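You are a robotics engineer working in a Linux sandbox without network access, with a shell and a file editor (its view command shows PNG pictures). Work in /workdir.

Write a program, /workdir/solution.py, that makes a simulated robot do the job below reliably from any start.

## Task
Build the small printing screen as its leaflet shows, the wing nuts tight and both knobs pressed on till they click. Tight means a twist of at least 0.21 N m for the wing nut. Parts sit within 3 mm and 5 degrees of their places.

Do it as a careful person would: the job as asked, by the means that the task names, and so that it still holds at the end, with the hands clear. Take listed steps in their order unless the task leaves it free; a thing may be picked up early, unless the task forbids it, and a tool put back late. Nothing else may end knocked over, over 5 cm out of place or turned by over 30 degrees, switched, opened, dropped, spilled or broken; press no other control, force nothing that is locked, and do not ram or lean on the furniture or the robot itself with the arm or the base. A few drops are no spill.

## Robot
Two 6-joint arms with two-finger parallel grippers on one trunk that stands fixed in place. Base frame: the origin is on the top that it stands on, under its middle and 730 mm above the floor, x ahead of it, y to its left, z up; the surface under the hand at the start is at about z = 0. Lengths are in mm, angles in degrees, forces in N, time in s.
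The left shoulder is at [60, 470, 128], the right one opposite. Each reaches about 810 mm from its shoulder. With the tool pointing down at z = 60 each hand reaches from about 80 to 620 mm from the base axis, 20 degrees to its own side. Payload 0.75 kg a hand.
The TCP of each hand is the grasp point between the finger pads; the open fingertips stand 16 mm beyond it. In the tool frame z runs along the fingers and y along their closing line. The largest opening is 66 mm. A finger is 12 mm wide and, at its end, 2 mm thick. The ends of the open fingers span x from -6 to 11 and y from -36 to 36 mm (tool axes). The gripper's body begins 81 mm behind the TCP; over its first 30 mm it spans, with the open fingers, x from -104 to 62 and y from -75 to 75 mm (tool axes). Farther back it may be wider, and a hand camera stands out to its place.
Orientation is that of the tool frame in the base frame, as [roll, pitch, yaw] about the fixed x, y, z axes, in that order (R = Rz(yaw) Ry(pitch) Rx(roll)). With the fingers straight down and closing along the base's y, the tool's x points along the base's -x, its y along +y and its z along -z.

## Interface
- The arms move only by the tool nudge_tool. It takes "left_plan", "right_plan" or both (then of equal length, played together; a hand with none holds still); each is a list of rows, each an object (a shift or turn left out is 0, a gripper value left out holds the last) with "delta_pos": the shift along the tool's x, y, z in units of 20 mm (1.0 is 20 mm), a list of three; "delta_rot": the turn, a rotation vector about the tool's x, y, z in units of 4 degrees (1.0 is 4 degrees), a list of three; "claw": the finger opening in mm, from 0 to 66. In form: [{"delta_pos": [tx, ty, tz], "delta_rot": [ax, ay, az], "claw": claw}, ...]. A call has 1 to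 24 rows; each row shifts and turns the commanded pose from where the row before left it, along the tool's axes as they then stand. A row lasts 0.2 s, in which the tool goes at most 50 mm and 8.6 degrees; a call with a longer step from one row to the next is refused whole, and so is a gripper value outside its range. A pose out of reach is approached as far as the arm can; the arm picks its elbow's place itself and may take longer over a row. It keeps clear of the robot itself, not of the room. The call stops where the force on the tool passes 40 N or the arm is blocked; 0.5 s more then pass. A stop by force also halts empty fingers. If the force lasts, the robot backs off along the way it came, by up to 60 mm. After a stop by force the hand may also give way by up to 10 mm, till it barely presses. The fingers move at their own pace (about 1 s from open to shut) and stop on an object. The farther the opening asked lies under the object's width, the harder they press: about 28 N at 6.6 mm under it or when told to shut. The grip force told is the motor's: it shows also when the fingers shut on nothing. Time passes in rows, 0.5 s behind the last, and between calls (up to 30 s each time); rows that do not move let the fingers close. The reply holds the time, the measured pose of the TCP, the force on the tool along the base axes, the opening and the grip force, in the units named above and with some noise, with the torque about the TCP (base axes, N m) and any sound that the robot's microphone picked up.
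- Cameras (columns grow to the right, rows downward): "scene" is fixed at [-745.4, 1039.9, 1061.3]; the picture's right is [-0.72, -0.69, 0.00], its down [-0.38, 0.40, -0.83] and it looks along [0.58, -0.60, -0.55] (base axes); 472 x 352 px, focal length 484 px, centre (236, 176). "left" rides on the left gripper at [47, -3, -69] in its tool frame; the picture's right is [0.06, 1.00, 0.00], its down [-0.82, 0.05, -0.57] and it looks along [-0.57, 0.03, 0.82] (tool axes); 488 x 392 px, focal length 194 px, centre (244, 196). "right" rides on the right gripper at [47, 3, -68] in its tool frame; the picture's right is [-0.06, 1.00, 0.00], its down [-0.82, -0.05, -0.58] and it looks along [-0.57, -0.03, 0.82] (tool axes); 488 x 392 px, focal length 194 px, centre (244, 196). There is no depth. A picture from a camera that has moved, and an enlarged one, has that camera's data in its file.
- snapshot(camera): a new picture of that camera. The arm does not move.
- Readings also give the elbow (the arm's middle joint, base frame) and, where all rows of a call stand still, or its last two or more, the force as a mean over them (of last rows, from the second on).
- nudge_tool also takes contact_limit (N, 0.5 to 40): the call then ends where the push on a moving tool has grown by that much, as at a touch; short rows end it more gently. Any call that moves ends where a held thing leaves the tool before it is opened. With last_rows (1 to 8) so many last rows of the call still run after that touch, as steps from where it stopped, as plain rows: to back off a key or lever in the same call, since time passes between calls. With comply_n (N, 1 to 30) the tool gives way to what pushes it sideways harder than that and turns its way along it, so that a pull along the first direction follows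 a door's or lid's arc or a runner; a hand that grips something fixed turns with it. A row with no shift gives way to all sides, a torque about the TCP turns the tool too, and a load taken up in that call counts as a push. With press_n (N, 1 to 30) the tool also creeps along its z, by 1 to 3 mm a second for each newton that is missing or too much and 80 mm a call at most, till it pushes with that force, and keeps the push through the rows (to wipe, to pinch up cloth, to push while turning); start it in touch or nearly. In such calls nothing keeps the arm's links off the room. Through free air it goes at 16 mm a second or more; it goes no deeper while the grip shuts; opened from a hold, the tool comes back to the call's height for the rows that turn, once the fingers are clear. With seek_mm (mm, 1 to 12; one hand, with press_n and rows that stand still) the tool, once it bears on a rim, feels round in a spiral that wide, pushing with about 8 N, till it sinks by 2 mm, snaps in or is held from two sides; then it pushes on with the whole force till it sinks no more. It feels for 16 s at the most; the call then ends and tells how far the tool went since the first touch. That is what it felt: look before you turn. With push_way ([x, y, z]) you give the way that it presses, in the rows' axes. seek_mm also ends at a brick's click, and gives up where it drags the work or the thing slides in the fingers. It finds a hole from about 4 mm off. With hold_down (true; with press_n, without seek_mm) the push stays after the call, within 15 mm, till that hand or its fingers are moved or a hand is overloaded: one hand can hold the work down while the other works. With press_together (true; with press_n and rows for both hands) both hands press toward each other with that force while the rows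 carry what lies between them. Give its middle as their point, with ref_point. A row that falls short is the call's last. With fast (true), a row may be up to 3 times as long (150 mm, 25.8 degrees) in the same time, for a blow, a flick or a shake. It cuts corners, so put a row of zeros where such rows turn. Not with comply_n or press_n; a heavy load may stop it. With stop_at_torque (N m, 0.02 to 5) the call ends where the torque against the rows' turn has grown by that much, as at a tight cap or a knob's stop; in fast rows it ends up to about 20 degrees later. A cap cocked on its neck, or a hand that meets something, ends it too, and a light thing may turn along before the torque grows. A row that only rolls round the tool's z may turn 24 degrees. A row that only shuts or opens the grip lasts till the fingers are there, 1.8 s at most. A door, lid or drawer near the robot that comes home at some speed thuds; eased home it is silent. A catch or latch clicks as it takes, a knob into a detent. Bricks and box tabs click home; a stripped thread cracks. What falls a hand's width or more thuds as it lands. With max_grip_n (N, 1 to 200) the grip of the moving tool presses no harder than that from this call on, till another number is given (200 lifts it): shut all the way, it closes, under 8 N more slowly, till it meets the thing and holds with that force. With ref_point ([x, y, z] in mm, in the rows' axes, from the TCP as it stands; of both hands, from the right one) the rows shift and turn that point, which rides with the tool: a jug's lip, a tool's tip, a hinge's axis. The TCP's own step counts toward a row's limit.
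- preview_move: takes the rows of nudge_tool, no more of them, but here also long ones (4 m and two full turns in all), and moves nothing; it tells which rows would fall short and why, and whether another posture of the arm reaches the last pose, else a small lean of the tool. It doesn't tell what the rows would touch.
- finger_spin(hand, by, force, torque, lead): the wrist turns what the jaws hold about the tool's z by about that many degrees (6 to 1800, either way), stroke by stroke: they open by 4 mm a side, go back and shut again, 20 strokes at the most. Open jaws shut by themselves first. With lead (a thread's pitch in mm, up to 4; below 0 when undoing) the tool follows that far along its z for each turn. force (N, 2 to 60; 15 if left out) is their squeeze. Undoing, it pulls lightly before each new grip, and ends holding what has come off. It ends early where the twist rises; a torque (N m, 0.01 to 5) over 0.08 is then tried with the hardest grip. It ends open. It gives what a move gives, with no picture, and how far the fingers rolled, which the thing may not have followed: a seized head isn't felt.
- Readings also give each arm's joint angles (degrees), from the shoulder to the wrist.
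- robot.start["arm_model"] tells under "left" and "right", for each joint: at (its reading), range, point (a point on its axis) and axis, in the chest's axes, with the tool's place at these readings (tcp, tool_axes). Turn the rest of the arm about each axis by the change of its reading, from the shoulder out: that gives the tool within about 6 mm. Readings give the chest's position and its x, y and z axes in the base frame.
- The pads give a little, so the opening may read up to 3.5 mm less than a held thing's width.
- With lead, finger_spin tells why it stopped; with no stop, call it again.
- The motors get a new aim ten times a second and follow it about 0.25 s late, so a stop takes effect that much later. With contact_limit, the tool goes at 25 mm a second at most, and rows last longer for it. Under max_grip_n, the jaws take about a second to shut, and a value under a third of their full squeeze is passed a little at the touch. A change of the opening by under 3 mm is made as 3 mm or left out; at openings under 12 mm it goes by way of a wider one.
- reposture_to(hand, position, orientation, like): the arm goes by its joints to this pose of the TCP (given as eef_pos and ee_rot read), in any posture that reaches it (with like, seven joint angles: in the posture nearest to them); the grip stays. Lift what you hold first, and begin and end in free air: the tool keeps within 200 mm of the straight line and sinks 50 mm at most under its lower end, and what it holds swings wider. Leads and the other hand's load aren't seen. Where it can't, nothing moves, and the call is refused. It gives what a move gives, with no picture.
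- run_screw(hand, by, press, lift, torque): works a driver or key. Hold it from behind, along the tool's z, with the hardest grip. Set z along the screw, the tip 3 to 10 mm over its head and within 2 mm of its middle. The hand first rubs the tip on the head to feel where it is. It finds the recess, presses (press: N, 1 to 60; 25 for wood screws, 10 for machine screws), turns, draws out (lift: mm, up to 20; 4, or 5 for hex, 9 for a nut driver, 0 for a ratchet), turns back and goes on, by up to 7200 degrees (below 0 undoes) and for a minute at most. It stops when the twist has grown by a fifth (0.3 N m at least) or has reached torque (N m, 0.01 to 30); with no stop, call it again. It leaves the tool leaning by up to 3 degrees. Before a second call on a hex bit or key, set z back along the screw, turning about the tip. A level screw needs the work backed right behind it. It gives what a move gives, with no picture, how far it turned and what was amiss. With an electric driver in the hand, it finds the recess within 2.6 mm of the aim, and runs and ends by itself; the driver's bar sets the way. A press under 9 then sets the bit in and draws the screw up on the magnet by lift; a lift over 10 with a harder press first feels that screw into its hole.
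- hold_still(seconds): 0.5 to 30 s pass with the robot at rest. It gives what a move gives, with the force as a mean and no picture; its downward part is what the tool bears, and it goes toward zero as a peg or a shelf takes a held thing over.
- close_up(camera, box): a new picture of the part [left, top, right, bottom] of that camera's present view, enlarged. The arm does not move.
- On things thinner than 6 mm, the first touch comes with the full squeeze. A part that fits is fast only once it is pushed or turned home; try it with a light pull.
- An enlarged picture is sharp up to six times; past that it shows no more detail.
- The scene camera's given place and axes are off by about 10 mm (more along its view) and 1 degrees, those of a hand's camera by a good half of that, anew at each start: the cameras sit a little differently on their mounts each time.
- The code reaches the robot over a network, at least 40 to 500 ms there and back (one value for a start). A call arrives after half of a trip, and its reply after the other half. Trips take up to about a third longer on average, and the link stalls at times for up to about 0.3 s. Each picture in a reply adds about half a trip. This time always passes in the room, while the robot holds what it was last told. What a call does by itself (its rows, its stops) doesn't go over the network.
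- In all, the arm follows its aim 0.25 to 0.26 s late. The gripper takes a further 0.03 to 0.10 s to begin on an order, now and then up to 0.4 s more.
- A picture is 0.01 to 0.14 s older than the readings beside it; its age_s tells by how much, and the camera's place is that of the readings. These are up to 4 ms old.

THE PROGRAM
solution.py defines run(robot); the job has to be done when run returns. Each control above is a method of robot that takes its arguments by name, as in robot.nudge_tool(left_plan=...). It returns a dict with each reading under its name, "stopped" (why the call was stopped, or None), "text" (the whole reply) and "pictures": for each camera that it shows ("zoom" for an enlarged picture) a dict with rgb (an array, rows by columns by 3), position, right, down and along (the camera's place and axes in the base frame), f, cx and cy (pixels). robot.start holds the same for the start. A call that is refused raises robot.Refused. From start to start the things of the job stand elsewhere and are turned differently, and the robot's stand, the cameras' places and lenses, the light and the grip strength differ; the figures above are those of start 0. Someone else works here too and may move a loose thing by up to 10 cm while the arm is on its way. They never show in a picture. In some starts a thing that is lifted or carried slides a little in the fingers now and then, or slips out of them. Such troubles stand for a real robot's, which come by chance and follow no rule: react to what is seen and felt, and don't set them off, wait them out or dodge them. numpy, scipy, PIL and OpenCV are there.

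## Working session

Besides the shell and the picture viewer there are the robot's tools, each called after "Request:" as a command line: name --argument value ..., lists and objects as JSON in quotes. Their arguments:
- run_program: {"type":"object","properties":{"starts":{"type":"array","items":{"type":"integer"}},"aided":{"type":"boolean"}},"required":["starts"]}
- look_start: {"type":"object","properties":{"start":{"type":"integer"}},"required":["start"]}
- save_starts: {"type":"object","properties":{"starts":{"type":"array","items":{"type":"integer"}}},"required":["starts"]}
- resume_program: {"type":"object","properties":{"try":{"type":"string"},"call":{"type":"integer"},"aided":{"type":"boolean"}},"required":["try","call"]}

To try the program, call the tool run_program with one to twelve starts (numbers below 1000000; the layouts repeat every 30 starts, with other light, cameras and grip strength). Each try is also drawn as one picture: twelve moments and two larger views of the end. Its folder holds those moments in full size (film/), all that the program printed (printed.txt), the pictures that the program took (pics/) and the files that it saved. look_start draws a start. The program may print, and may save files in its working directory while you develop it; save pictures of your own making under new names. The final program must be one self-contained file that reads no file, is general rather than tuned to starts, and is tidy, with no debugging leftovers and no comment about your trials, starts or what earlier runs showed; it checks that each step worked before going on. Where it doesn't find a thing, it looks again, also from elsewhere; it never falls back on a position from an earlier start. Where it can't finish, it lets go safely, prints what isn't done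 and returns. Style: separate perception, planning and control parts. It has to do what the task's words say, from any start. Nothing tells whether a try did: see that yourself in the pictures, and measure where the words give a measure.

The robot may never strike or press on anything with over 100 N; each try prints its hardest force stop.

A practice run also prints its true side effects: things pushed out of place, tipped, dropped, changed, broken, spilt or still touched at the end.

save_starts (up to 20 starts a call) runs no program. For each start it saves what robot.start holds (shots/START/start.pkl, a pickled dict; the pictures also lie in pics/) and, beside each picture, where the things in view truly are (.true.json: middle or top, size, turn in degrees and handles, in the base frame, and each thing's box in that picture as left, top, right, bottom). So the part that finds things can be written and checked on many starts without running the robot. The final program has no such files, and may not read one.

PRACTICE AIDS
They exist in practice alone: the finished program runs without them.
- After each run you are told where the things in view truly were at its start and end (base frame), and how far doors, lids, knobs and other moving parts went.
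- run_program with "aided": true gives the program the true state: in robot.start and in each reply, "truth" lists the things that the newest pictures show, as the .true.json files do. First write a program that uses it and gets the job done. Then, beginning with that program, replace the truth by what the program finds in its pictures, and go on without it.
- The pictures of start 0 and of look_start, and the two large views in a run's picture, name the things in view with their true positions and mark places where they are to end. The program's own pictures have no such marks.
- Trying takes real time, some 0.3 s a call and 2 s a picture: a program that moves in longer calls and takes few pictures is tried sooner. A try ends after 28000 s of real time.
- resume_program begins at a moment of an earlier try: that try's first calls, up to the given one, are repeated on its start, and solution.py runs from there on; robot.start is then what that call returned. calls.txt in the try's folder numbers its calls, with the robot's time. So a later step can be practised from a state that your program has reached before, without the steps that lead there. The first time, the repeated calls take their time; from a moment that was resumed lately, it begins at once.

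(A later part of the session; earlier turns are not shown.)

```bash
cd /workdir && cat src/f_paths.py src/g_grips.py
```

```text
# ======================================================================================
# Planning: reach and ways
# ======================================================================================

TIP = np.array([(0.0, 0.0, FINGERTIP)])
SURVEY_VIEWS = ((8, 290, 0, -14), (8, 390, 0, 0), (8, 480, 0, 12), (33, 480, 0, 12), (60, 480, 0, 12), (66, 390, 0, 0),
                (37, 390, 0, 0), (37, 290, 0, -14), (66, 290, 0, -14), (55, 330, 140, 0), (25, 330, 150, 0))
OUTER_VIEWS = ((-14, 300, 0, -14), (-14, 470, 0, 12), (-32, 400, 0, 0), (-42, 290, 0, -14))


def eased(count):
    """Shares of a way, one for each row, with shorter steps at both ends."""
    steps = np.r_[0.5, np.ones(count - 1), 0.35, 0.15] if count > 1 else np.array([0.6, 0.3, 0.1])
    return np.cumsum(steps) / steps.sum()


def swing_path(side, q0, q1, step=40.0):
    """Joint angles on a way by the joints, raised where the fingertips would dip under both ends."""
    probe = [forward(side, q) for q in np.linspace(q0, q1, 9)]
    moves = np.abs([pose_error(b, a) for a, b in zip(probe, probe[1:])])
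    count = 8 * max(np.linalg.norm(moves[:, :3], axis=1).max() / step, np.linalg.norm(moves[:, 3:], axis=1).max() / 7.3)
    path = []
    for t in eased(int(count) + 1):
        q = q0 + t * (q1 - q0)
        T = forward(side, q)
        dip = probe[0][2, 3] + t * (probe[-1][2, 3] - probe[0][2, 3]) - T[2, 3]
        q[1] -= np.degrees(max(dip, 0) / max(radius_of(side, T[:3, 3]), 150))
        path.append(q)
    return path


def from_feet(X):
    """How far the points stay from the cores of the arms' feet."""
    beyond = np.c_[X[:, 0] - 92, np.abs(np.abs(X[:, 1]) - 470) - 24, X[:, 2] - 56]
    return float(np.linalg.norm(np.maximum(beyond, 0), axis=1).min())


class Room:
    """What hands and arms must keep off: the table, the robot's trunk and feet, the leaflet and the side wall."""

    HAND = np.array([(x, y, z) for x in (-104, 62) for y in (-75, 75) for z in (-81, -112)]
                    + [(95, y, z) for y in (-25, 25) for z in (-80, -125)], float)

    def __init__(self):
        self.wall = -575.0
        self.leaflet = (-220.0, 280.0, 550.0)
        self.clutter = np.zeros(GRID.shape[:2], bool)
        self.joint_offsets = {side: np.zeros(6) for side in SHOULDER}

    def take_limits(self, fixed, seen):
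        """Reads the places of the wall, the leaflet and other people's things from the map; what is unseen is walled off."""
        x, y = GRID[:, 0, 0], GRID[0, :, 1]
        self.clutter = grown(fixed & (y > 300), 10)
        walled = (fixed[(x > 250) & (x < 550)].mean(0) > 0.5) & (y < -500)
        self.wall = y[walled].max() + 4 if walled.any() else y[seen[(x > 250) & (x < 550)].mean(0) > 0.5].min()
        labels = cv2.connectedComponents(opened(fixed, 20).astype(np.uint8))[1]
        ahead = labels[x > 560][:, np.abs(y) < 300]
        if ahead.any():
            X = GRID[labels == np.bincount(ahead[ahead > 0]).argmax()]
            foot = X[X[:, 0] < X[:, 0].min() + 70]
            self.leaflet = (foot[:, 1].min(), foot[:, 1].max(), X[:, 0].min())

    def on_table(self, p):
        """Whether a point lies on the part of the table that the arms work on."""
        return p[0] > 40 and self.wall + 8 < p[1] < 560 and 112 < min(radius_of(side, p) for side in SHOULDER) < 720

    def over_clutter(self, X):
        return bool(self.clutter[cells_of(X[X[:, 2] < 165])].any())

    def clearance(self, side, q, load=TIP):
        """How far the arm and its load (points in the tool's frame) stay from all that."""
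        T, points, _ = chain(side, q)
        hand, load = apply(T, self.HAND), apply(T, load)
        shoulder_back = SHOULDER[side] + rot_z(q[0]) @ rot_y(q[1]) @ (-25, 0, 320)

        def from_trunk(X):
            return np.hypot(X[:, 0] + 94, np.maximum(np.abs(X[:, 1]) - 183, 0)).min() - 94
        X = np.vstack([hand, load, points[3] + (40, 0, 0)])
        right, left, front = self.leaflet
        leaflet = np.max([X[:, 1] - left - 10, right - 10 - X[:, 1], front + 0.5 * X[:, 2] - X[:, 0], X[:, 2] - 290], axis=0)
        return min(hand[:, 2].min() - 4, leaflet.min(),
                   from_trunk(np.linspace(points[2], points[3], 12)) - 126,
                   from_trunk(apply(T, [(-60, 0, -173), (18, 0, -119)])) - 90,
                   hand[:, 1].min() - self.wall - 8, points[3, 1] - self.wall - 60,
                   shoulder_back[1] - self.wall - 15, load[:, 1].min() - self.wall, from_trunk(load),
                   from_feet(load) - 76, from_feet(hand) - 38, from_feet(apply(T, [(0, 0, -150)])) - 130,
                   from_feet(apply(T, [(0, 0, -50)])) - 108, 5 * (64 + q[0] * JOINT_SIGN[side][0]))

    def posture(self, side, tool, margin=7.0):
        """The joint angles for a pose that the arm can take freely, else None."""
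        q = solve_joints(side, tool)
        free = q is not None and within_limits(q - self.joint_offsets[side], margin) and self.clearance(side, q) > margin
        return q if free else None

    def reachable(self, side, tool, margin=7.0):
        return self.posture(side, tool, margin) is not None

    def route(self, side, q0, q1, load, step):
        """Joint angles on the clearest of a few ways, straight by the joints or by a folded posture; else None."""
        folded = solve_joints(side, from_shoulder(side, 35, 340, 200))
        first, second = (np.r_[folded[:5], q[5]] for q in (q0, q1))
        offsets, ways = self.joint_offsets[side], []
        needed = min(0, *(self.clearance(side, q + offsets, load) for q in (q0, q1))) - 5
        for stops in ([q0, q1], [q0, first, second, q1]):
            path = [q for a, b in zip(stops, stops[1:]) for q in swing_path(side, a, b, step)]
            if min(self.clearance(side, q + offsets, load) for q in path) > needed:
                ways.append((sum(self.over_clutter(apply(forward(side, q + offsets), load)) for q in path), path))
                if ways[-1][0] == 0:
                    break
        return min(ways, key=lambda way: way[0])[1] if ways else None


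def from_shoulder(side, azimuth, radius, z, turn=0.0, lean=0.0):
    """A tool pose by its bearing (toward the other arm) and distance from the shoulder."""
    azimuth *= -1 if side == "left" else 1
    p = SHOULDER[side] * (1, 1, 0) + rot_z(azimuth) @ (radius, 0, z)
    return tool_pose(p, azimuth + turn, lean)


def survey_poses(side, views, vary):
    """Tool poses high over the table, each given by bearing, distance, turn and lean; `vary` moves them a little."""
    return [from_shoulder(side, azimuth + 4 * vary, radius, 220, (turn - 25 * vary) * JOINT_SIGN[side][0], lean)
            for azimuth, radius, turn, lean in views]


def bearing(side, p):
    return heading(np.asarray(p)[:2] - SHOULDER[side][:2])


def radius_of(side, p):
    return norm(np.asarray(p)[:2] - SHOULDER[side][:2])


def panel_views(room, side, centre, count=9):
    """Tool poses that show the panel from postures as unlike as may be."""
    options = []
    for turn, lean, bank, distance in itertools.product(range(-150, 151, 50), (-35, -15, 0, 20), (-22, 0, 22), (150, 230)):
        outward = bearing(side, centre)
        R = rot_z(outward) @ rot_y(lean) @ rot_x(bank) @ tool_pose((0, 0, 0), turn)[:3, :3]
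        T = pose(R, centre - R @ (47 - 0.13 * (distance + 69), 0, distance))
        if T[2, 3] > 115 and room.reachable(side, T, 12) and apply(T, Room.HAND)[:, 2].min() > 150:
            options.append((solve_joints(side, T), T, distance))
    if not options:
        return []
    scale = np.array([10, 20, 25, 30, 25, 90])
    chosen = [min(options, key=lambda o: abs(o[0][5]) + abs(o[0][3]) + abs(o[0][4] - 65) - o[2])]
    while len(chosen) < min(count, len(options)):
        chosen.append(max(options, key=lambda o: min(norm((o[0] - c[0]) / scale) for c in chosen)))
    tour = [chosen.pop(0)]
    while chosen:
        tour.append(chosen.pop(int(np.argmin([np.abs(c[0] - tour[-1][0]).sum() for c in chosen]))))
    return [T for _, T, _ in tour]
# ======================================================================================
# Planning: how to take a part
# ======================================================================================

CARRY_HEIGHT = 62.0
LEANS = (0, 12, -12, 22, -22, 32, -32, 40)
PAD_OUTLINE = np.array([(-15.6, 0, -24.7), (-1.2, 0, 15.3), (8.6, 0, 15.6), (16.2, 0, -24.4)])
HAND_SKIN = np.array([(x, y, z) for x in np.linspace(-104, 62, 8) for y in np.linspace(-75, 75, 7) for z in (-81, -112)]
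                     + [(x, y, z) for x, z in ((65, -70), (88, -78)) for y in (-22, 0, 22)], float)


@functools.lru_cache(maxsize=64)
def finger_skin(opening):
    """Points on the fingers' inner and outer edges, the tips' first."""
    points = []
    for back in (0, 6, 12, 18, 26, 36, 50):
        for x in (-1.2 - 0.36 * back, PAD_MIDDLE, 8.6 + 0.19 * back):
            points += [(x, way * (opening / 2 + y), FINGERTIP - back) for way in (1, -1) for y in (0, 1.6 + 0.47 * back)]
    return np.array(points)


def fingertips(opening):
    return finger_skin(opening)[:12]


def pinch(point, yaw, lean, low):
    """The tool's pose with its lowest corner at height `low` and the point midway across the pads."""
    outline = apply(tool_pose((0, 0, 0), 0, lean), PAD_OUTLINE)
    k = outline[:, 2].argmin()
    height = outline[k, 2] + max(point[2] - low, 2.0)
    across = [np.interp(height, edge[:, 2], edge[:, 0]) for edge in (outline[k:], outline[k::-1])]
    return tool_pose((point[0], point[1], low) - rot_z(yaw) @ (np.mean(across), 0, outline[k, 2]), yaw, lean)


def turned_about(point, R):
    return pose(R, point - R @ point)


class Grip:
    """A way to take a part: the part's pose in the tool's frame, its width there, and the opening before.

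    A grip that is `only_to_shift` is not good enough for mounting, and in a `rough` one the part turns as
    the fingers shut. With `touch` the tips go down to the floor.
    """

    def __init__(self, held, width, cost, only_to_shift=False, touch=False, spare=12, rough=False):
        self.held, self.width, self.opening, self.cost = held, width, width + spare, cost
        self.only_to_shift, self.touch, self.rough = only_to_shift, touch, rough

    def holds(self, gap):
        """Whether the shut fingers' gap is that of the part in this grip."""
        return (4 if self.rough else self.width - 7) < gap < self.width + 2.5

    def tool_for(self, T):
        return T @ inverse(self.held)


def squared(kind, held):
    """A part's pose in the tool's frame once the pads have centred it and, if it has flats, squared it up."""
    middle = apply(held, kind.middle)
    if kind in BARS:
        face = max((held[:3, 1], held[:3, 2]), key=lambda axis: abs(axis[1]))
        held = turned_about(middle, rot_of(np.degrees(np.cross(face * np.sign(face[1]), (0, 1, 0))))) @ held
    return shift(y=-middle[1]) @ held


def lean_cost(lean):
    """Leaning is worse where it lowers the camera, whose view then grazes the work."""
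    return 0.7 * lean if lean > 0 else -0.3 * lean


def bar_grips(T, floor):
    width, grips = 28 if abs(T[2, 2]) > 0.7 else 20, []
    for flip, offset in itertools.product((0, 180), (0, 20, -20, 40, -40, 60, -60)):
        point = apply(T, (offset, 0, 10))
        low = max(point[2] - 6.5, floor + 3.5)
        for lean in LEANS:
            tool = pinch(point, yaw_of(T) + flip, lean, low)
            grips.append(Grip(inverse(tool) @ T, width, lean_cost(lean) + 0.008 * offset ** 2, abs(offset) > 40))
        for bank in (-24, -14, 14, 24):
            tool = turned_about(point, rot_of(bank * T[:3, 0])) @ pinch(point, yaw_of(T) + flip, 0, low)
            tool = shift(z=low - 2 - apply(tool, fingertips(width + 15))[:, 2].min()) @ tool
            grips.append(Grip(inverse(tool) @ T, width + 3, 40 + abs(bank) + 0.008 * offset ** 2, True))
    return grips


def nut_grips(T, floor):
    """By the tips of its wings, or failing that by its boss; upright, also on the wrist's axis, to be turned."""
    tips, upright, grips = apply(T, WING_TIPS), tilt_of(T) < 20, []
    point = np.r_[tips.mean(0)[:2], tips[:, 2].min()]
    low = max(point[2] - (9.5 if upright else 6), floor - 0.5)
    for flip, lean in itertools.product((90, -90), LEANS):
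        spins = upright and lean == 0
        tool = pinch(point, yaw_of(T) + flip, lean, low) @ shift(x=2.5 * spins)
        grips.append(Grip(inverse(tool) @ T, 33, 0.3 * abs(lean), not spins, low < floor))
    for flip, lean in itertools.product((0, 180), LEANS):
        tool = pinch(apply(T, (0, 0, 4)), yaw_of(T) + flip, lean, floor + 2)
        grips.append(Grip(inverse(tool) @ T, 14 if abs(T[2, 2]) > 0.3 else 9, 40 + 0.3 * abs(lean), True, spare=22))
    return grips


def round_grips(T, point, low, width, yaws, touch=False):
    return [Grip(inverse(pinch(point, yaw, lean, low)) @ T, width, lean_cost(lean), touch=touch)
            for yaw, lean in itertools.product(yaws, LEANS)]


def rough_grips(part, floor):
    """From any side, for a small part that lies where it can't be taken squarely."""
    grips = []
    for yaw, lean in itertools.product(range(0, 360, 20), LEANS + (-42, 50, -52)):
        held = inverse(pinch(part.middle, yaw, lean, floor + 2)) @ part.pose
        width = 2 * np.abs(apply(held, part.kind.model.a)[:, 1]).max() + 6 * (part.kind is KNOB)
        grips.append(Grip(held, round(width), 80 + 0.3 * abs(lean), True, spare=9, rough=True))
    return grips


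def grips_of(part, floor, rest=None):
    """All the ways to take a part as it rests now; a washer on a rail is taken across the rail."""
    kind, T, all_round = part.kind, part.pose, range(0, 360, 30)
    if kind in BARS:
        return bar_grips(T, floor)
    if kind is NUT:
        return nut_grips(T, floor)
    if kind is KNOB:
        head = apply(T, (0, 0, 23))
        yaws = all_round if abs(T[2, 2]) > 0.8 else heading(T[:3, 2]) + np.array([0, 180])
        return round_grips(T, head, max(head[2] - 9, floor + 2), 28, yaws)
    if floor == RAIL_TOP and T[2, 3] > RAIL_TOP - 4:
        return round_grips(T, part.middle, T[2, 3] - 1.4, 22, yaw_of(rest) + np.array([0, 180]))
    return round_grips(T, part.middle, T[2, 3] - 0.5, 22, all_round, True)


def strain(room, side, tool, rise=CARRY_HEIGHT):
    """How awkward it is to come down to a pose from `rise` above it; infinite where that can't be done."""
    q = room.posture(side, tool, 3)
    if q is None or not room.reachable(side, shift(z=rise) @ tool, 3):
        return np.inf
    return 0.2 * max(60 - q[2], 0) + 0.03 * abs(q[5]) + 0.03 * abs(q[3]) + 0.08 * max(32 - q[4], 0) ** 2


def crowding(room, tool, opening, blocks):
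    """A cost for fingers or hand that come near other things; infinite where they would touch."""
    hand, fingers = apply(tool, HAND_SKIN), apply(tool, finger_skin(opening))
    gap = min(gap_to_blocks(fingers, blocks), gap_to_blocks(hand[hand[:, 2] < 70], blocks) - 3, from_feet(fingers) - 79)
    return np.inf if gap < 1 else 2.0 * max(7 - gap, 0) + 25 * room.over_clutter(hand)


def viewing_pose(room, side, p, height):
    """The cost and the tool's pose for the easiest look down on a point with the hand's camera."""
    options = []
    for turn, lean in itertools.product((0, 45, -45, 90, -90, 135, -135, 180), (0, 15, -15, 30, 42)):
        tool = tool_pose(p, bearing(side, p) + turn, lean)
        tool = tool @ shift(-12, 0, (height - p[2]) / tool[2, 2])
        options.append((strain(room, side, tool, 15) + 0.3 * abs(lean) + 0.02 * abs(turn), tool))
    return min(options, key=lambda option: option[0])
```

```bash
cd /workdir && cat src/b_parts.py dev/world.py dev/wrap.py dev/few.py dev/n.sh dev/o.sh
```

```text
# ======================================================================================
# The kinds of parts, their places on the panel, and what is known about the table
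# ======================================================================================


class Kind:
    """A kind of part.

    Its seats are poses on the panel. The pins that it goes on are given in a seat's frame, and `drop`
    is the height over the seat at which it meets their tips. Besides upright it can rest in the given
    stances, and it rights itself when it is let go with a tilt of up to `topple`.
    """

    def __init__(self, name, model, size, seats, pins, drop, stances=(), topple=0):
        self.name, self.model, self.seats = name, model, seats
        self.pins, self.drop, self.topple = Model(pins), drop, topple
        self.size = np.array(size, float)
        self.middle = np.array([0, 0, size[2] / 2])
        self.corners = np.array(list(itertools.product((-0.5, 0.5), (-0.5, 0.5), (0, 1)))) * self.size
        self.stances = [self.resting(R) for R in (np.eye(3), *stances)]

    def resting(self, R):
        """The pose with this orientation that has its middle over the origin and touches the height 0."""
        return pose(R, (*-(R @ self.middle)[:2], -self.model.lowest(pose(R))))


FRAME_TOP = PANEL_TOP + BAR_HEIGHT
WASHER_TOP = FRAME_TOP + WASHER_HEIGHT
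LONG_BAR = Kind("long bar", bar_model(130, 0), (260, 28, 20), [shift(0, y, PANEL_TOP) for y in (86, -86)],
                stud(116, 0, PANEL_TOP) + stud(-116, 0, PANEL_TOP), STUD_TOP - PANEL_TOP,
                [rot_x(90), rot_x(-90), rot_x(180)], 45)
SHORT_BAR = Kind("short bar", bar_model(100, 10, *peg(BAR_HEIGHT)), (200, 28, 32),
                 [flat_pose(x, 0, 90, PANEL_TOP) for x in (116, -116)],
                 stud(86, 0, PANEL_TOP) + stud(-86, 0, PANEL_TOP), STUD_TOP - PANEL_TOP - 10, [rot_x(90), rot_x(-90)], 45)
WASHER = Kind("washer", washer_model(), (22, 22, WASHER_HEIGHT), [shift(x, y, FRAME_TOP) for x, y in STUDS],
              stud(base=FRAME_TOP), STUD_TOP - FRAME_TOP, [rot_x(25), rot_x(50)], 45)
NUT = Kind("wing nut", nut_model(), (33, 14, 18), [shift(x, y, WASHER_TOP) for x, y in STUDS],
           stud(base=WASHER_TOP), STUD_TOP - WASHER_TOP,
           [rot_x(90), rot_x(119), rot_x(90) @ rot_z(23), rot_x(90) @ rot_z(-23), rot_x(180)], 27)
KNOB = Kind("knob", knob_model(), (28, 28, 30), [shift(x, 0, FRAME_TOP) for x in (116, -116)],
            peg(0), PEG_HEIGHT, [rot_x(77), rot_x(180)], 15)
BARS, SMALL_PARTS = (LONG_BAR, SHORT_BAR), (WASHER, NUT, KNOB)
LEAFLET_ORDER = BARS + SMALL_PARTS
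BOARD_TOP, RAIL_TOP = 7.0, 17.0


def pin_places(kind):
    """Where the pins go through a part."""
    return np.array([(x * (kind.size[0] / 2 - 14), 0, 0) for x in ((1, -1) if kind in BARS else (0,))], float)


class Part:
    """One part: loose, or on a seat of the panel, and there perhaps made fast."""

    def __init__(self, kind, T, seen=True):
        self.kind, self.pose, self.seen_closely = kind, T, seen
        self.seat, self.fast = None, False

    @property
    def middle(self):
        return apply(self.pose, self.kind.middle)

    @property
    def upright(self):
        return tilt_of(self.pose) < 20

    def blocks(self):
        """Upright boxes round the part: each the pose of its foot, half length, half width and top."""
        T, corners = self.pose, self.kind.corners
        foot = flat_pose(*self.middle[:2], yaw_of(T) if abs(T[2, 0]) < 0.9 else 0)
        boxes = []
        if self.kind is SHORT_BAR:
            corners = np.minimum(corners, (np.inf, np.inf, BAR_HEIGHT))
            tip = apply(T, (0, 0, BAR_HEIGHT + PEG_HEIGHT - 4))
            boxes.append((shift(*tip[:2]), 5, 5, tip[2] + 4))
        corners = apply(inverse(foot) @ T, corners)
        if not self.seen_closely:
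            return [(foot, 17, 17, corners[:, 2].max())]
        low, high = corners.min(0), corners.max(0)
        return [(foot @ shift(*(low + high)[:2] / 2), *(high - low)[:2] / 2, high[2])] + boxes

    def outline(self):
        """Points on the table round the part's edge."""
        foot, half_x, half_y, _ = self.blocks()[0]
        along = np.linspace(-half_x, half_x, int(half_x / 8) + 2)
        return apply(foot, [(x, y, 0) for x in along for y in (-half_y, half_y)])


def gap_to_blocks(X, blocks):
    """How far the points stay beside or above the boxes."""
    if not len(blocks) or not len(X):
        return np.inf
    feet, half_x, half_y, top = (np.array(column) for column in zip(*blocks))
    Y = (X[None, :, :2] - feet[:, None, :2, 3]) @ feet[:, :2, :2]
    beside = np.abs(Y) - np.c_[half_x, half_y][:, None]
    beside = np.linalg.norm(np.maximum(beside, 0), axis=2) + np.minimum(beside.max(2), 0)
    return float(np.maximum(beside, X[:, 2] - top[:, None]).min())


def panel_block(T):
    return T, 130, 100, PANEL_TOP


class Scene:
    """The panel, the parts, the washers' rest, and a map of the distance to all other things on the table.

    The hints are places worth a close look when a part is missing.
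    """

    def __init__(self):
        self.panel, self.rest, self.elbow_room = None, None, None
        self.parts, self.hints = [], []

    def move_panel(self, T):
        for part in self.mounted():
            part.pose = T @ inverse(self.panel) @ part.pose
        self.panel = T

    def seat_pose(self, kind, seat):
        return self.panel @ kind.seats[seat]

    def is_at_seat(self, part, seat):
        """Whether a part's pose is that of a seat; a wing nut or a knob that is not fast yet may stand higher."""
        pins = pin_places(part.kind)
        places = apply(inverse(self.seat_pose(part.kind, seat)) @ part.pose, pins)
        across = np.linalg.norm(np.abs(places[:, :2]) - np.abs(pins[:, :2]), axis=1).max()
        highest = part.kind.drop + 3 if part.kind in (NUT, KNOB) and not part.fast else 4
        return part.upright and across < (8 if part.kind is NUT else 5) and -5 < places[:, 2].max() < highest

    def snap_to_seat(self, part):
        """Gives a mounted part its seat's pose; a wing nut keeps its turn and its height on the thread."""
        seat = self.seat_pose(part.kind, part.seat)
        height = np.clip(part.pose[2, 3] - seat[2, 3], 0, part.kind.drop) * (part.kind in (NUT, KNOB) and not part.fast)
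        part.pose = flat_pose(*seat[:2, 3], yaw_of(part.pose), seat[2, 3] + height) if part.kind is NUT else shift(z=height) @ seat

    def adopt_seated(self):
        """Counts the loose parts that were seen on an open seat as mounted."""
        for part in self.loose():
            for seat in self.open_seats(part.kind):
                if part.seen_closely and self.is_at_seat(part, seat):
                    part.seat, part.fast = seat, part.kind in (*BARS, WASHER)
                    self.snap_to_seat(part)

    def loose(self, kind=None):
        return [part for part in self.parts if part.seat is None and kind in (None, part.kind)]

    def mounted(self, kind=None):
        return [part for part in self.parts if part.seat is not None and kind in (None, part.kind)]

    def open_seats(self, kind):
        taken = [part.seat for part in self.mounted(kind)]
        return [seat for seat in range(len(kind.seats)) if seat not in taken]

    def unfinished_seats(self, kind):
        finished = [part.seat for part in self.mounted(kind) if part.fast]
        return [seat for seat in range(len(kind.seats)) if seat not in finished]

    def blocks(self, without=()):
        blocks = [(self.panel @ shift(x, y), 3, 3, STUD_TOP) for x, y in STUDS]
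        blocks += [] if self.rest is None else [(self.rest @ shift(y=y), 75, 5.5, RAIL_TOP) for y in (31, -31)]
        return blocks + [block for part in self.parts if part not in without for block in part.blocks()]

    def blockers(self, without=(), margin=0.5):
        return [(part.kind.model, part.pose, margin) for part in self.parts if part not in without and part.seen_closely]

    def before(self, part):
        """The things that may hide a part: the studs, and the parts that it does not rest on."""
        foot = part.kind.model.lowest(part.pose)
        below = [other for other in self.parts if other.blocks()[0][3] < foot + 4]
        return [(PANEL, self.panel, 0.3)] + self.blockers([part] + below)

    def assembly(self):
        """The model of the panel with its bars and washers, and those parts."""
        parts = [part for part in self.mounted() if part.kind in (*BARS, WASHER)]
        pieces = [moved(piece, part.kind.seats[part.seat]) for part in parts for piece in part.kind.model.pieces]
        return Model(PANEL.pieces + pieces), parts

    def floors_near(self, p):
        """The heights at which a small part near this point may rest."""
        floors = {self.floor_under(p + step) for step in flat([(0, 0), *rectangle(6, 6)], 0)}
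        return sorted(floors | ({BOARD_TOP} if RAIL_TOP in floors else set()))

    def floor_under(self, p, without=()):
        """The height of whatever lies under a point."""
        floors = [panel_block(self.panel)]
        floors += [part.blocks()[0] for part in self.parts if part.kind in BARS and part not in without]
        if self.rest is not None:
            floors.append((self.rest, 75, 55, RAIL_TOP))
        point = np.array([[p[0], p[1], -1e3]])
        return max([0.0] + [floor[3] for floor in floors if gap_to_blocks(point, [floor]) <= 0])
from layouts import *
KINDS={'long frame bar':LONG_BAR,'short frame bar':SHORT_BAR,'washer':WASHER,'wing nut':NUT,'lifting knob':KNOB}
def world(n):
    sc,room=Scene(),Room(); fixed=np.zeros(GRID.shape[:2],bool); rng=np.random.default_rng(n)
    for t in layout(n):
        c,yaw=t['centre'],t.get('yaw',0); T=flat_pose(c[0],c[1],yaw)
        if t['name']=='stencil panel': sc.panel=T
        elif t['name'] in KINDS:
            k=KINDS[t['name']]
            if k is NUT: T=flat_pose(c[0],c[1],rng.uniform(0,360))@k.stances[1]
            if k is WASHER: T=T@shift(z=17)
            sc.parts.append(Part(k,T))
        elif t['name']=='washer rest': sc.rest=T
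        else:
            fixed|=cells_under(T,t['size'][0]/2,t['size'][1]/2)
    W=sc.loose(WASHER)
    if sc.rest is None and W: sc.rest=pose(W[0].pose[:3,:3],(*np.mean([w.pose[:2,3] for w in W],0),0))
    wall=min(-585,min(p.outline()[:,1].min() for p in sc.parts)-25)
    fixed|=GRID[...,1]<wall
    if not any('leaflet' in t['name'] for t in layout(n)): fixed|=cells_under(flat_pose(700,30 if n!=25 else -200,0),95,210)
    room.take_limits(fixed,np.ones_like(fixed))
    sc.elbow_room=distances(fixed|(cells_under(sc.rest,75,55) if sc.rest is not None else False))
    return sc,room
def simulate(n,verbose=False):
    sc,room=world(n); P=Planner(sc,room); out=[]; t0=time.time()
    def do(tr):
        p=tr.part
        out.append(f"{tr.side[0].upper()}{'m' if tr.seat is not None else 'p' if p.upright else 'e'}{tr.cost:.0f}")
        if verbose: print(tr.side,p.kind.name,p.middle,'->',tr.seat,tr.goal[:3,3],round(tr.cost),tilt_of(tr.grip.tool_for(p.pose)),tilt_of(tr.grip.tool_for(tr.goal)))
        if tr.seat is not None: p.seat,p.pose,p.fast=tr.seat,tr.goal,True
        else: p.pose=tr.at_rest
    def sh():
        pl=P.panel_shift()
        if not pl: out.append('NOSHIFT'); return False
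        pull,hit,swept=pl
        if hit:
            tr=P.clearing(hit[0],swept)
            if not tr: out.append('NOCLEAR'); return False
            out.append('c:'); do(tr)
        else:
            e=pose_error(pull.goal,sc.panel); out.append(f'<{pull.side[0]} {e[0]:.0f},{e[1]:.0f},{e[5]:.0f}>'); sc.move_panel(pull.goal)
        return True
    for kind in LEAFLET_ORDER:
        out.append('|')
        for it in range(20):
            if not sc.unfinished_seats(kind) or not sc.loose(kind): break
            if kind in SMALL_PARTS and not P.workable(sc.panel,SMALL_PARTS) and sh(): continue
            tr=P.next_transfer(kind)
            if tr: do(tr)
            elif P.workable(sc.panel,[kind]) or not sh(): out.append('STUCK'+str([p.middle[:2].round().tolist() for p in sc.loose(kind)])); break
        else: out.append('LOOP')
    print(n,f'{time.time()-t0:.0f}s',' '.join(out),flush=True)
if __name__=='__main__':
    a=[int(x) for x in sys.argv[1:] if x.isdigit()]
    if 'v' in sys.argv: simulate(a[0],True)
    else:
        import multiprocessing as mp
        with mp.Pool(2) as p: p.map(simulate,a or range(30),1)
import pickle as _pk, traceback as _tb, io as _io, base64 as _b64, zlib as _zl
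class _Proxy:
    def __init__(s,r): s._r=r; s.start=r.start; s.Refused=r.Refused; s.log=[]; s.f=open('replies.txt','w'); s.n=globals().get('CALL0',0); s.truth={}; s.clock=0
    def __getattr__(s,name):
        fn=getattr(s._r,name)
        def call(**kw):
            try: r=fn(**kw)
            except s._r.Refused as e:
                s.n+=1; s.f.write(f"{s.n} {name} REFUSED {e}\n"); raise
            s.n+=1; s.log.append((name,kw,{k:v for k,v in r.items() if k!='pictures'})); s.clock=r.get('clock') or getattr(s,'clock',0)
            if name not in('snapshot','close_up','preview_move'):
                keep=[l for l in r['text'].split('\n') if not any(l.startswith(p) for p in ('left_','right_','chest','clock'))]
                side='left' if 'left_plan' in kw or kw.get('hand')=='left' else 'right'
                s.f.write(f"{s.n} {name[:5]} {side[0]} t={r.get('clock')} n={len(kw.get(side+'_plan',[]))} { {k:v for k,v in kw.items() if 'plan' not in k and k not in ('like','hand')} or ''} p={r.get(side+'_eef_pos')} F={r.get(side+'_contact_force')} M={r.get(side+'_moment')} gap={r.get(side+'_finger_gap')} {r.get(side+'_finger_force')} {[l[:300] for l in keep if 'allow a turn' not in l and not l.startswith('truth')] or ''}\n"); s.f.flush()
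            return r
        return call
class _P(_pk.Pickler):
    def persistent_id(s,o):
        if isinstance(o,_Proxy): return 'robot'
        if isinstance(o,Kind): return 'kind:'+o.name
        if isinstance(o,type) and globals().get(o.__name__) is o and o.__module__==Kind.__module__: return 'class:'+o.__name__
class _U(_pk.Unpickler):
    def persistent_load(s,k):
        if k=='robot': return globals().get('PROXY')
        if k.startswith('kind:'): return [x for x in LEAFLET_ORDER if x.name==k[5:]][0]
        return globals()[k[6:]]
def _plain(o):
    if isinstance(o,_Proxy): return ('@robot',)
    if isinstance(o,Kind): return ('@kind',o.name)
    if id(o) in _memo: return ('@ref',id(o))
    if type(o).__name__ in globals() and hasattr(o,'__dict__') and not isinstance(o,np.ndarray):
        _memo.add(id(o)); return ('@obj',type(o).__name__,id(o),{k:_plain(v) for k,v in o.__dict__.items()})
    if isinstance(o,dict): return {k:_plain(v) for k,v in o.items() if k not in('truth','text','arm_model')}
    if isinstance(o,list): return [_plain(v) for v in o]
    if isinstance(o,tuple) and any(hasattr(v,'__dict__') and not isinstance(v,np.ndarray) for v in o): raise TypeError(o)
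    if isinstance(o,np.ndarray) and o.size>50000 and o.dtype==np.float32: return np.round(o).astype(np.int16)
    return o
def _build(o):
    if isinstance(o,tuple) and o and isinstance(o[0],str):
        if o[0]=='@robot': return globals().get('PROXY')
        if o[0]=='@kind': return [x for x in LEAFLET_ORDER if x.name==o[1]][0]
        if o[0]=='@ref': return _objs[o[1]]
        if o[0]=='@obj':
            x=object.__new__(globals()[o[1]]); _objs[o[2]]=x; x.__dict__.update({k:_build(v) for k,v in o[3].items()}); return x
    if isinstance(o,dict): return {k:_build(v) for k,v in o.items()}
    if isinstance(o,list): return [_build(v) for v in o]
    return o
_objs={}
def checkpoint(job,name=''):
    globals()['_memo']=set()
    open(f'ck_{PROXY.n:04d}_{name}.bin','wb').write(_zl.compress(_pk.dumps(_plain(job))))
def restored(data=None):
    return _build(_pk.loads(_zl.decompress(data or _b64.b64decode(STATE))))
def note(*a):
    np.set_printoptions(precision=1,suppress=True,linewidth=200)
    PROXY.f.write('# '+' '.join(str(round(float(x),2)) if isinstance(x,(float,np.floating)) else str(x) for x in a)+'\n'); PROXY.f.flush()
def keep(name,picture,*items):
    img=(255*(picture.rgb[...,::-1]/255.)**.8).astype(np.uint8)
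    for j,(m,T) in enumerate(items):
        X,al,w=edge_samples(picture,m,T,(),150)
        for p in picture.project(apply(T,X)): cv2.circle(img,tuple(int(round((v-.5)*16)) for v in p),12,[(0,0,255),(255,0,255),(0,255,255),(255,80,0)][j%4],-1,cv2.LINE_AA,4)
    cv2.putText(img,f'{PROXY.n} {name}',(3,14),0,.5,(0,255,255)); cv2.imwrite(f'k_{PROXY.n:04d}_{name}.jpg',img)
    _pk.dump((picture.camera,picture.tool if hasattr(picture,'tool') else None,[T for m,T in items]),open(f'k_{PROXY.n:04d}_{name}.pkl','wb'))
_run=globals().get('run')
def run(robot):
    P=_Proxy(robot); globals()['PROXY']=P
    try: _run(P)
    except Exception: print(_tb.format_exc()[-700:]); P.f.write(_tb.format_exc())
    finally: _pk.dump(P.log,open('calls.pkl','wb'))
MOST_SETBACKS=4
#!/bin/bash
# notes of a run with the number of the last call
awk '/^[0-9]/{n=$1} /^#/{$1=""; print n $0} /^(Trace|  File|[A-Za-z]*Error)/{print}' $(ls -d /workdir/runs/$1* | head -1)/replies.txt | sed 's/  */ /g; s/\[ /[/g; s/ \]/]/g; s/\.\([] ]\)/\1/g' | awk -v a=${2:-0} -v b=${3:-99999} '$1+0>=a && $1+0<=b || $1+0==0' | cut -c1-${4:-260}
#!/bin/bash
# overview of a run
dev/n.sh $1 0 99999 150 | grep -E "SETBACK|transfer|Error|shift|offset" | awk '{ if ($2=="transfer") {printf "; %s %s %s", $1,substr($3,1,1),$4} else if ($2=="offset") printf "."; else if ($2=="shift") printf "; %s shift",$1; else {$2="!!"; printf "; %s", substr($0,1,60)} } END {print ""}'
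```

```bash
cd /workdir && python3 dev/build.py dev/few.py dev/wrap.py && cat src/h_arm.py
```

```text
# ======================================================================================
# Control: one arm
# ======================================================================================


COMPLIANCE = np.array([0.126, 0.126, 0.115, 0.7, 0.43, 1.0])
RUN_UP = np.array([0.3, 0.6, 0.6, 0.6, 0.6, 0.6])


class Blocked(Exception):
    """A move could not be planned, or was stopped on its way."""


def read_pose(reply, side):
    R = Rotation.from_euler("xyz", reply[side + "_ee_rot"], degrees=True).as_matrix()
    return pose(R, reply[side + "_eef_pos"])


class Arm:
    """Moves a hand to true poses, making up for the joints' offsets and their friction."""

    def __init__(self, robot, side, room):
        self.robot, self.side, self.room = robot, side, room
        self.take(robot.start)
        self.calibration = Calibration(side, self.read, camera_pose(robot.start["pictures"][side]))
        self.command = self.read
        self.aim, self.lag, self.in_step = self.q, np.zeros(6), False
        self.sounds, self.pair = "", [self]
        first = robot.start["pictures"][side]
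        self.lens = (first["f"], np.array([first["cx"], first["cy"]]), np.array(first["rgb"].shape[1::-1], float))

    def take(self, reply):
        side = self.side
        self.reply = {key: value for key, value in reply.items() if key != "pictures"}
        self.read = read_pose(reply, side)
        self.gap, self.squeeze = reply[side + "_finger_gap"], reply[side + "_finger_force"]
        rough = np.array(reply[side + "_joint angles"])[[0, 1, 3, 4, 5, 6]] * JOINT_SIGN[side]
        weight = 1 / np.array([0.08, 0.08, 0.08, 0.04, 0.04, 0.04])
        J = jacobian(side, rough) * weight[:, None]
        miss = weight * pose_error(self.read, forward(side, rough))
        self.q = rough + np.linalg.solve(J.T @ J + np.eye(6) / 0.04 ** 2, J.T @ miss)

    @property
    def tool(self):
        return self.calibration.tool(self.q)

    def slack(self, q):
        """Middle and half width of the range of commands within which a joint stays at q."""
        load = gravity_load(self.side, q)
        middle = np.array([0, -0.2, 0, 0, 0, 0]) - load * COMPLIANCE + self.lag
        return middle, np.array([0.17, 0.23 + 0.081 * abs(load[1]), 0.42, 0.16, 0.22, 0.17])

    def joints(self, tool):
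        q = self.calibration.joints(tool)
        if not within_limits(q, -3):
            raise Blocked("a pose is out of reach")
        return q

    def rows_to(self, aims):
        """Rows for a list of joint commands, split where a step is too long for one row."""
        rows, command, last = [], self.command, self.aim
        for aim in aims:
            for parts in itertools.count(1):
                poses = [command] + [forward(self.side, q) for q in np.linspace(last, aim, parts + 1)[1:]]
                steps = [inverse(a) @ b for a, b in zip(poses, poses[1:])]
                turns = [vector_of(step[:3, :3]) for step in steps]
                if max(norm(step[:3, 3]) for step in steps) < 48 and max(map(norm, turns)) < 8.3:
                    break
                if parts > 60:
                    raise Blocked("the command is too far from the joints")
            rows += [({"delta_pos": (step[:3, 3] / 20).tolist(), "delta_rot": (turn / 4).tolist()}, end, q)
                     for step, turn, end, q in zip(steps, turns, poses[1:], np.linspace(last, aim, parts + 1)[1:])]
            command, last = poses[-1], aim
        return rows

    def play(self, rows, **options):
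        """Plays rows; tells why they were stopped, if they were. A stop cancels the commands of both arms."""
        try:
            reply = self.robot.nudge_tool(**{self.side + "_plan": rows}, **options)
        except self.robot.Refused as refusal:
            raise Blocked(f"a move was refused ({refusal})") from refusal
        self.sounds += str(reply.get("heard", ""))
        stopped = reply["stopped"] or ("out of reach" in reply["text"] and "the hand fell short of a pose")
        for arm in self.pair:
            arm.take(reply)
            if stopped:
                arm.aim = arm.q + arm.slack(arm.q)[0]
                arm.command, arm.in_step = forward(arm.side, arm.aim), False
        return stopped

    def send(self, aims, rest=0, claw=None, check=False, **options):
        """Plays joint commands; raises Blocked where the robot stops them."""
        rows = self.rows_to(aims)
        rows += [({}, *(rows[-1][1:] if rows else (self.command, self.aim)))] * rest
        if claw is not None:
            rows[0] = (dict(rows[0][0], claw=float(claw)), *rows[0][1:])
        for k in range(0, len(rows), 24):
            batch = rows[k:k + 24]
            plan = [row for row, _, _ in batch]
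            if check and "would fall short" in self.robot.preview_move(**{self.side + "_plan": plan})["text"]:
                raise Blocked("a move would fall short")
            stopped = self.play(plan, **options)
            if stopped:
                raise Blocked(stopped)
            self.command, self.aim = batch[-1][1:]

    def follow(self, path, rest=0, claw=None):
        """Goes through joint readings; each command leads its joint by the friction."""
        aims, last, lead = [], self.q, np.zeros(6)
        for q in path:
            middle, half = self.slack(q)
            lead = np.where(np.abs(q - last) > 0.02, np.sign(q - last), lead)
            last = np.where(np.abs(q - last) > 0.02, q, last)
            aims.append(q + middle + 0.85 * lead * half)
        self.send(aims, rest, claw, check=norm(path[-1] - self.q) > 8)

    def sync(self):
        """Makes the robot's command known, in free air: where it is, or after a stop a little higher."""
        swung = [forward(self.side, self.q - (0, a, -b, 0, 0, 0)) for a, b in ((2, 0), (6, 4), (12, 8))]
        for goal in [self.command] if self.in_step else [shift(z=15) @ self.read] + swung:
            turn = Rotation.from_matrix(goal[:3, :3]).as_euler("xyz", degrees=True)
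            if within_limits(solve_joints(self.side, goal), -3):
                try:
                    self.take(self.robot.reposture_to(hand=self.side, position=goal[:3, 3].tolist(), orientation=turn.tolist(),
                                                      like=list(self.reply[self.side + "_joint angles"])))
                except self.robot.Refused:
                    continue
                self.command, self.aim, self.lag, self.in_step = goal, solve_joints(self.side, goal), np.zeros(6), True
                return

    def line(self, goal, step=10.0, rest=0, claw=None):
        """A straight move that slows down toward its end."""
        start = self.tool
        miss = pose_error(goal, start)
        count = int(np.ceil(max(norm(miss[:3]) / step, norm(miss[3:]) / 5, 1)))
        self.follow([self.joints(blend(start, goal, t)) for t in eased(count)], rest, claw)

    def swing(self, goal, step=40.0, rest=0, claw=None, load=TIP):
        """A move round the shoulder, for long ways at a safe height."""
        path = self.room.route(self.side, self.q, self.joints(goal), load, step)
        if path is None:
            raise Blocked("no clear way to a pose")
        self.follow(path, rest, claw)

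    def above(self, tool, rise):
        """The pose this much higher: straight above, or swung up by the shoulder where that is out of reach."""
        straight = shift(z=rise) @ tool
        if within_limits(self.calibration.joints(straight), 1):
            return straight
        return self.swung_up(tool, rise)

    def swung_up(self, tool, rise):
        q = self.joints(tool)
        q[1] += rise / jacobian(self.side, q)[2, 1]
        return self.calibration.tool(q)

    def settle(self, goal, across, points=((0, 0, 0),), tries=14):
        """Runs up to a pose from above, learning the joints' lag, till these points of the tool are in line."""
        q, held_up = self.joints(goal), 0
        sinking = np.linalg.solve(jacobian(self.side, q), (0, 0, -6, 0, 0, 0))
        way, run_up = np.where(sinking < -0.15, -1, 1), np.clip(np.abs(sinking), RUN_UP, 1.3)
        for attempt in range(tries + 1):
            low = goal[2, 3] - self.tool[2, 3]
            miss = apply(goal, points) - apply(self.swung_up(self.tool, low), points)
            worst = max(np.linalg.norm(miss * (1, 1, 0.5), axis=1).max() / across, abs(low) / 2.5)
            if worst < 1 + attempt / 12 or attempt == tries:
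                break
            held_up = (held_up + 1) * (attempt > 0 and low < -3.5)
            if held_up > 1:
                raise Blocked("the hand rests on something")
            middle, half = self.slack(q)
            self.send([q + middle + way * (half - (2 * half + run_up) * t) for t in (1, 1, 0.5, 0)], rest=1)
            self.lag = np.clip(self.lag + (q - self.q) * max(0.8 / (attempt + 1) ** 0.8, 0.25), -0.9, 0.9)
        note('settled', attempt, worst, self.lag)

    def come_down(self, goal, across, clear=0.0, beyond=0.0):
        """Lowers the tool to a goal or a little beyond; from the height `clear` on it keeps to a straight line."""
        if clear > 7:
            self.settle(self.above(goal, clear), 1.8, tries=3)
            self.line(self.swung_up(goal, 4))
        self.settle(self.swung_up(goal, 4), across, tries=6)
        self.dip(self.tool[2, 3] - goal[2, 3] + beyond)

    def dip(self, depth, force=0.0):
        """Lowers the tool by the shoulder alone, which keeps it on its line, and presses with this force."""
        goal = self.q.copy()
        goal[1] += depth / -jacobian(self.side, self.q)[2, 1]
        middle, half = self.slack(goal)
        self.send([goal + middle + (0, half[1], 0, 0, 0, 0) + self.give(goal, force)], rest=1)

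    def give(self, q, force):
        """How far the commands must lead the joints for the tool to press down with this force."""
        return -COMPLIANCE * np.degrees(jacobian(self.side, q)[2]) * force / 1000

    def roll(self, angle, step=23.0, **options):
        """Turns the tool about its own axis; tells whether it was stopped on the way."""
        count = int(np.ceil(abs(angle) / step))
        stopped = self.play([{"delta_rot": [0, 0, angle / count / 4]}] * count, **options)
        if not stopped:
            self.aim = self.aim + (0, 0, 0, 0, 0, angle)
            self.command = self.command @ pose(rot_z(angle))
        return stopped

    def relax(self):
        """Takes the push off all joints."""
        self.send([self.q + self.slack(self.q)[0]])

        self.play([{"claw": float(opening)}, {}])
        return self.gap

    @property
    def push(self):
        """The force (N) with which the tool presses down."""
        return self.reply[self.side + "_contact_force"][2]

    @property
    def torque(self):
        """The torque (N m) about the upright axis that resists a clockwise turn."""
        return self.reply[self.side + "_moment"][2]

    def picture_of(self, data, blockers=()):
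        q = self.calibration.joints_of_picture(data)
        tool = self.calibration.tool(q)
        picture = Picture(data, tool @ self.calibration.mount(), finger_blockers(tool, self.gap) + list(blockers))
        picture.side, picture.q, picture.tool = self.side, q, tool
        return picture

    def look(self):
        return self.picture_of(self.robot.snapshot(camera=self.side)["pictures"][self.side])

    def enlarged(self, points, camera):
        """The data of a close-up that holds these points, as seen from this camera pose."""
        focus, centre, size = self.lens
        Y = apply(inverse(camera), points)
        uv = np.clip(focus * Y[:, :2] / np.maximum(Y[:, 2:], 1) + centre, 0, size)
        half = size / 2 * np.clip(((uv.max(0) - uv.min(0) + 6) / size).max(), 1 / 6, 1)
        middle = np.clip((uv.max(0) + uv.min(0)) / 2, half, size - half)
        box = np.r_[middle - half, middle + half].tolist()
        return self.robot.close_up(camera=self.side, box=box)["pictures"]["zoom"]

    def look_closely(self, points):
        return self.picture_of(self.enlarged(points, self.tool @ self.calibration.mount()))
```

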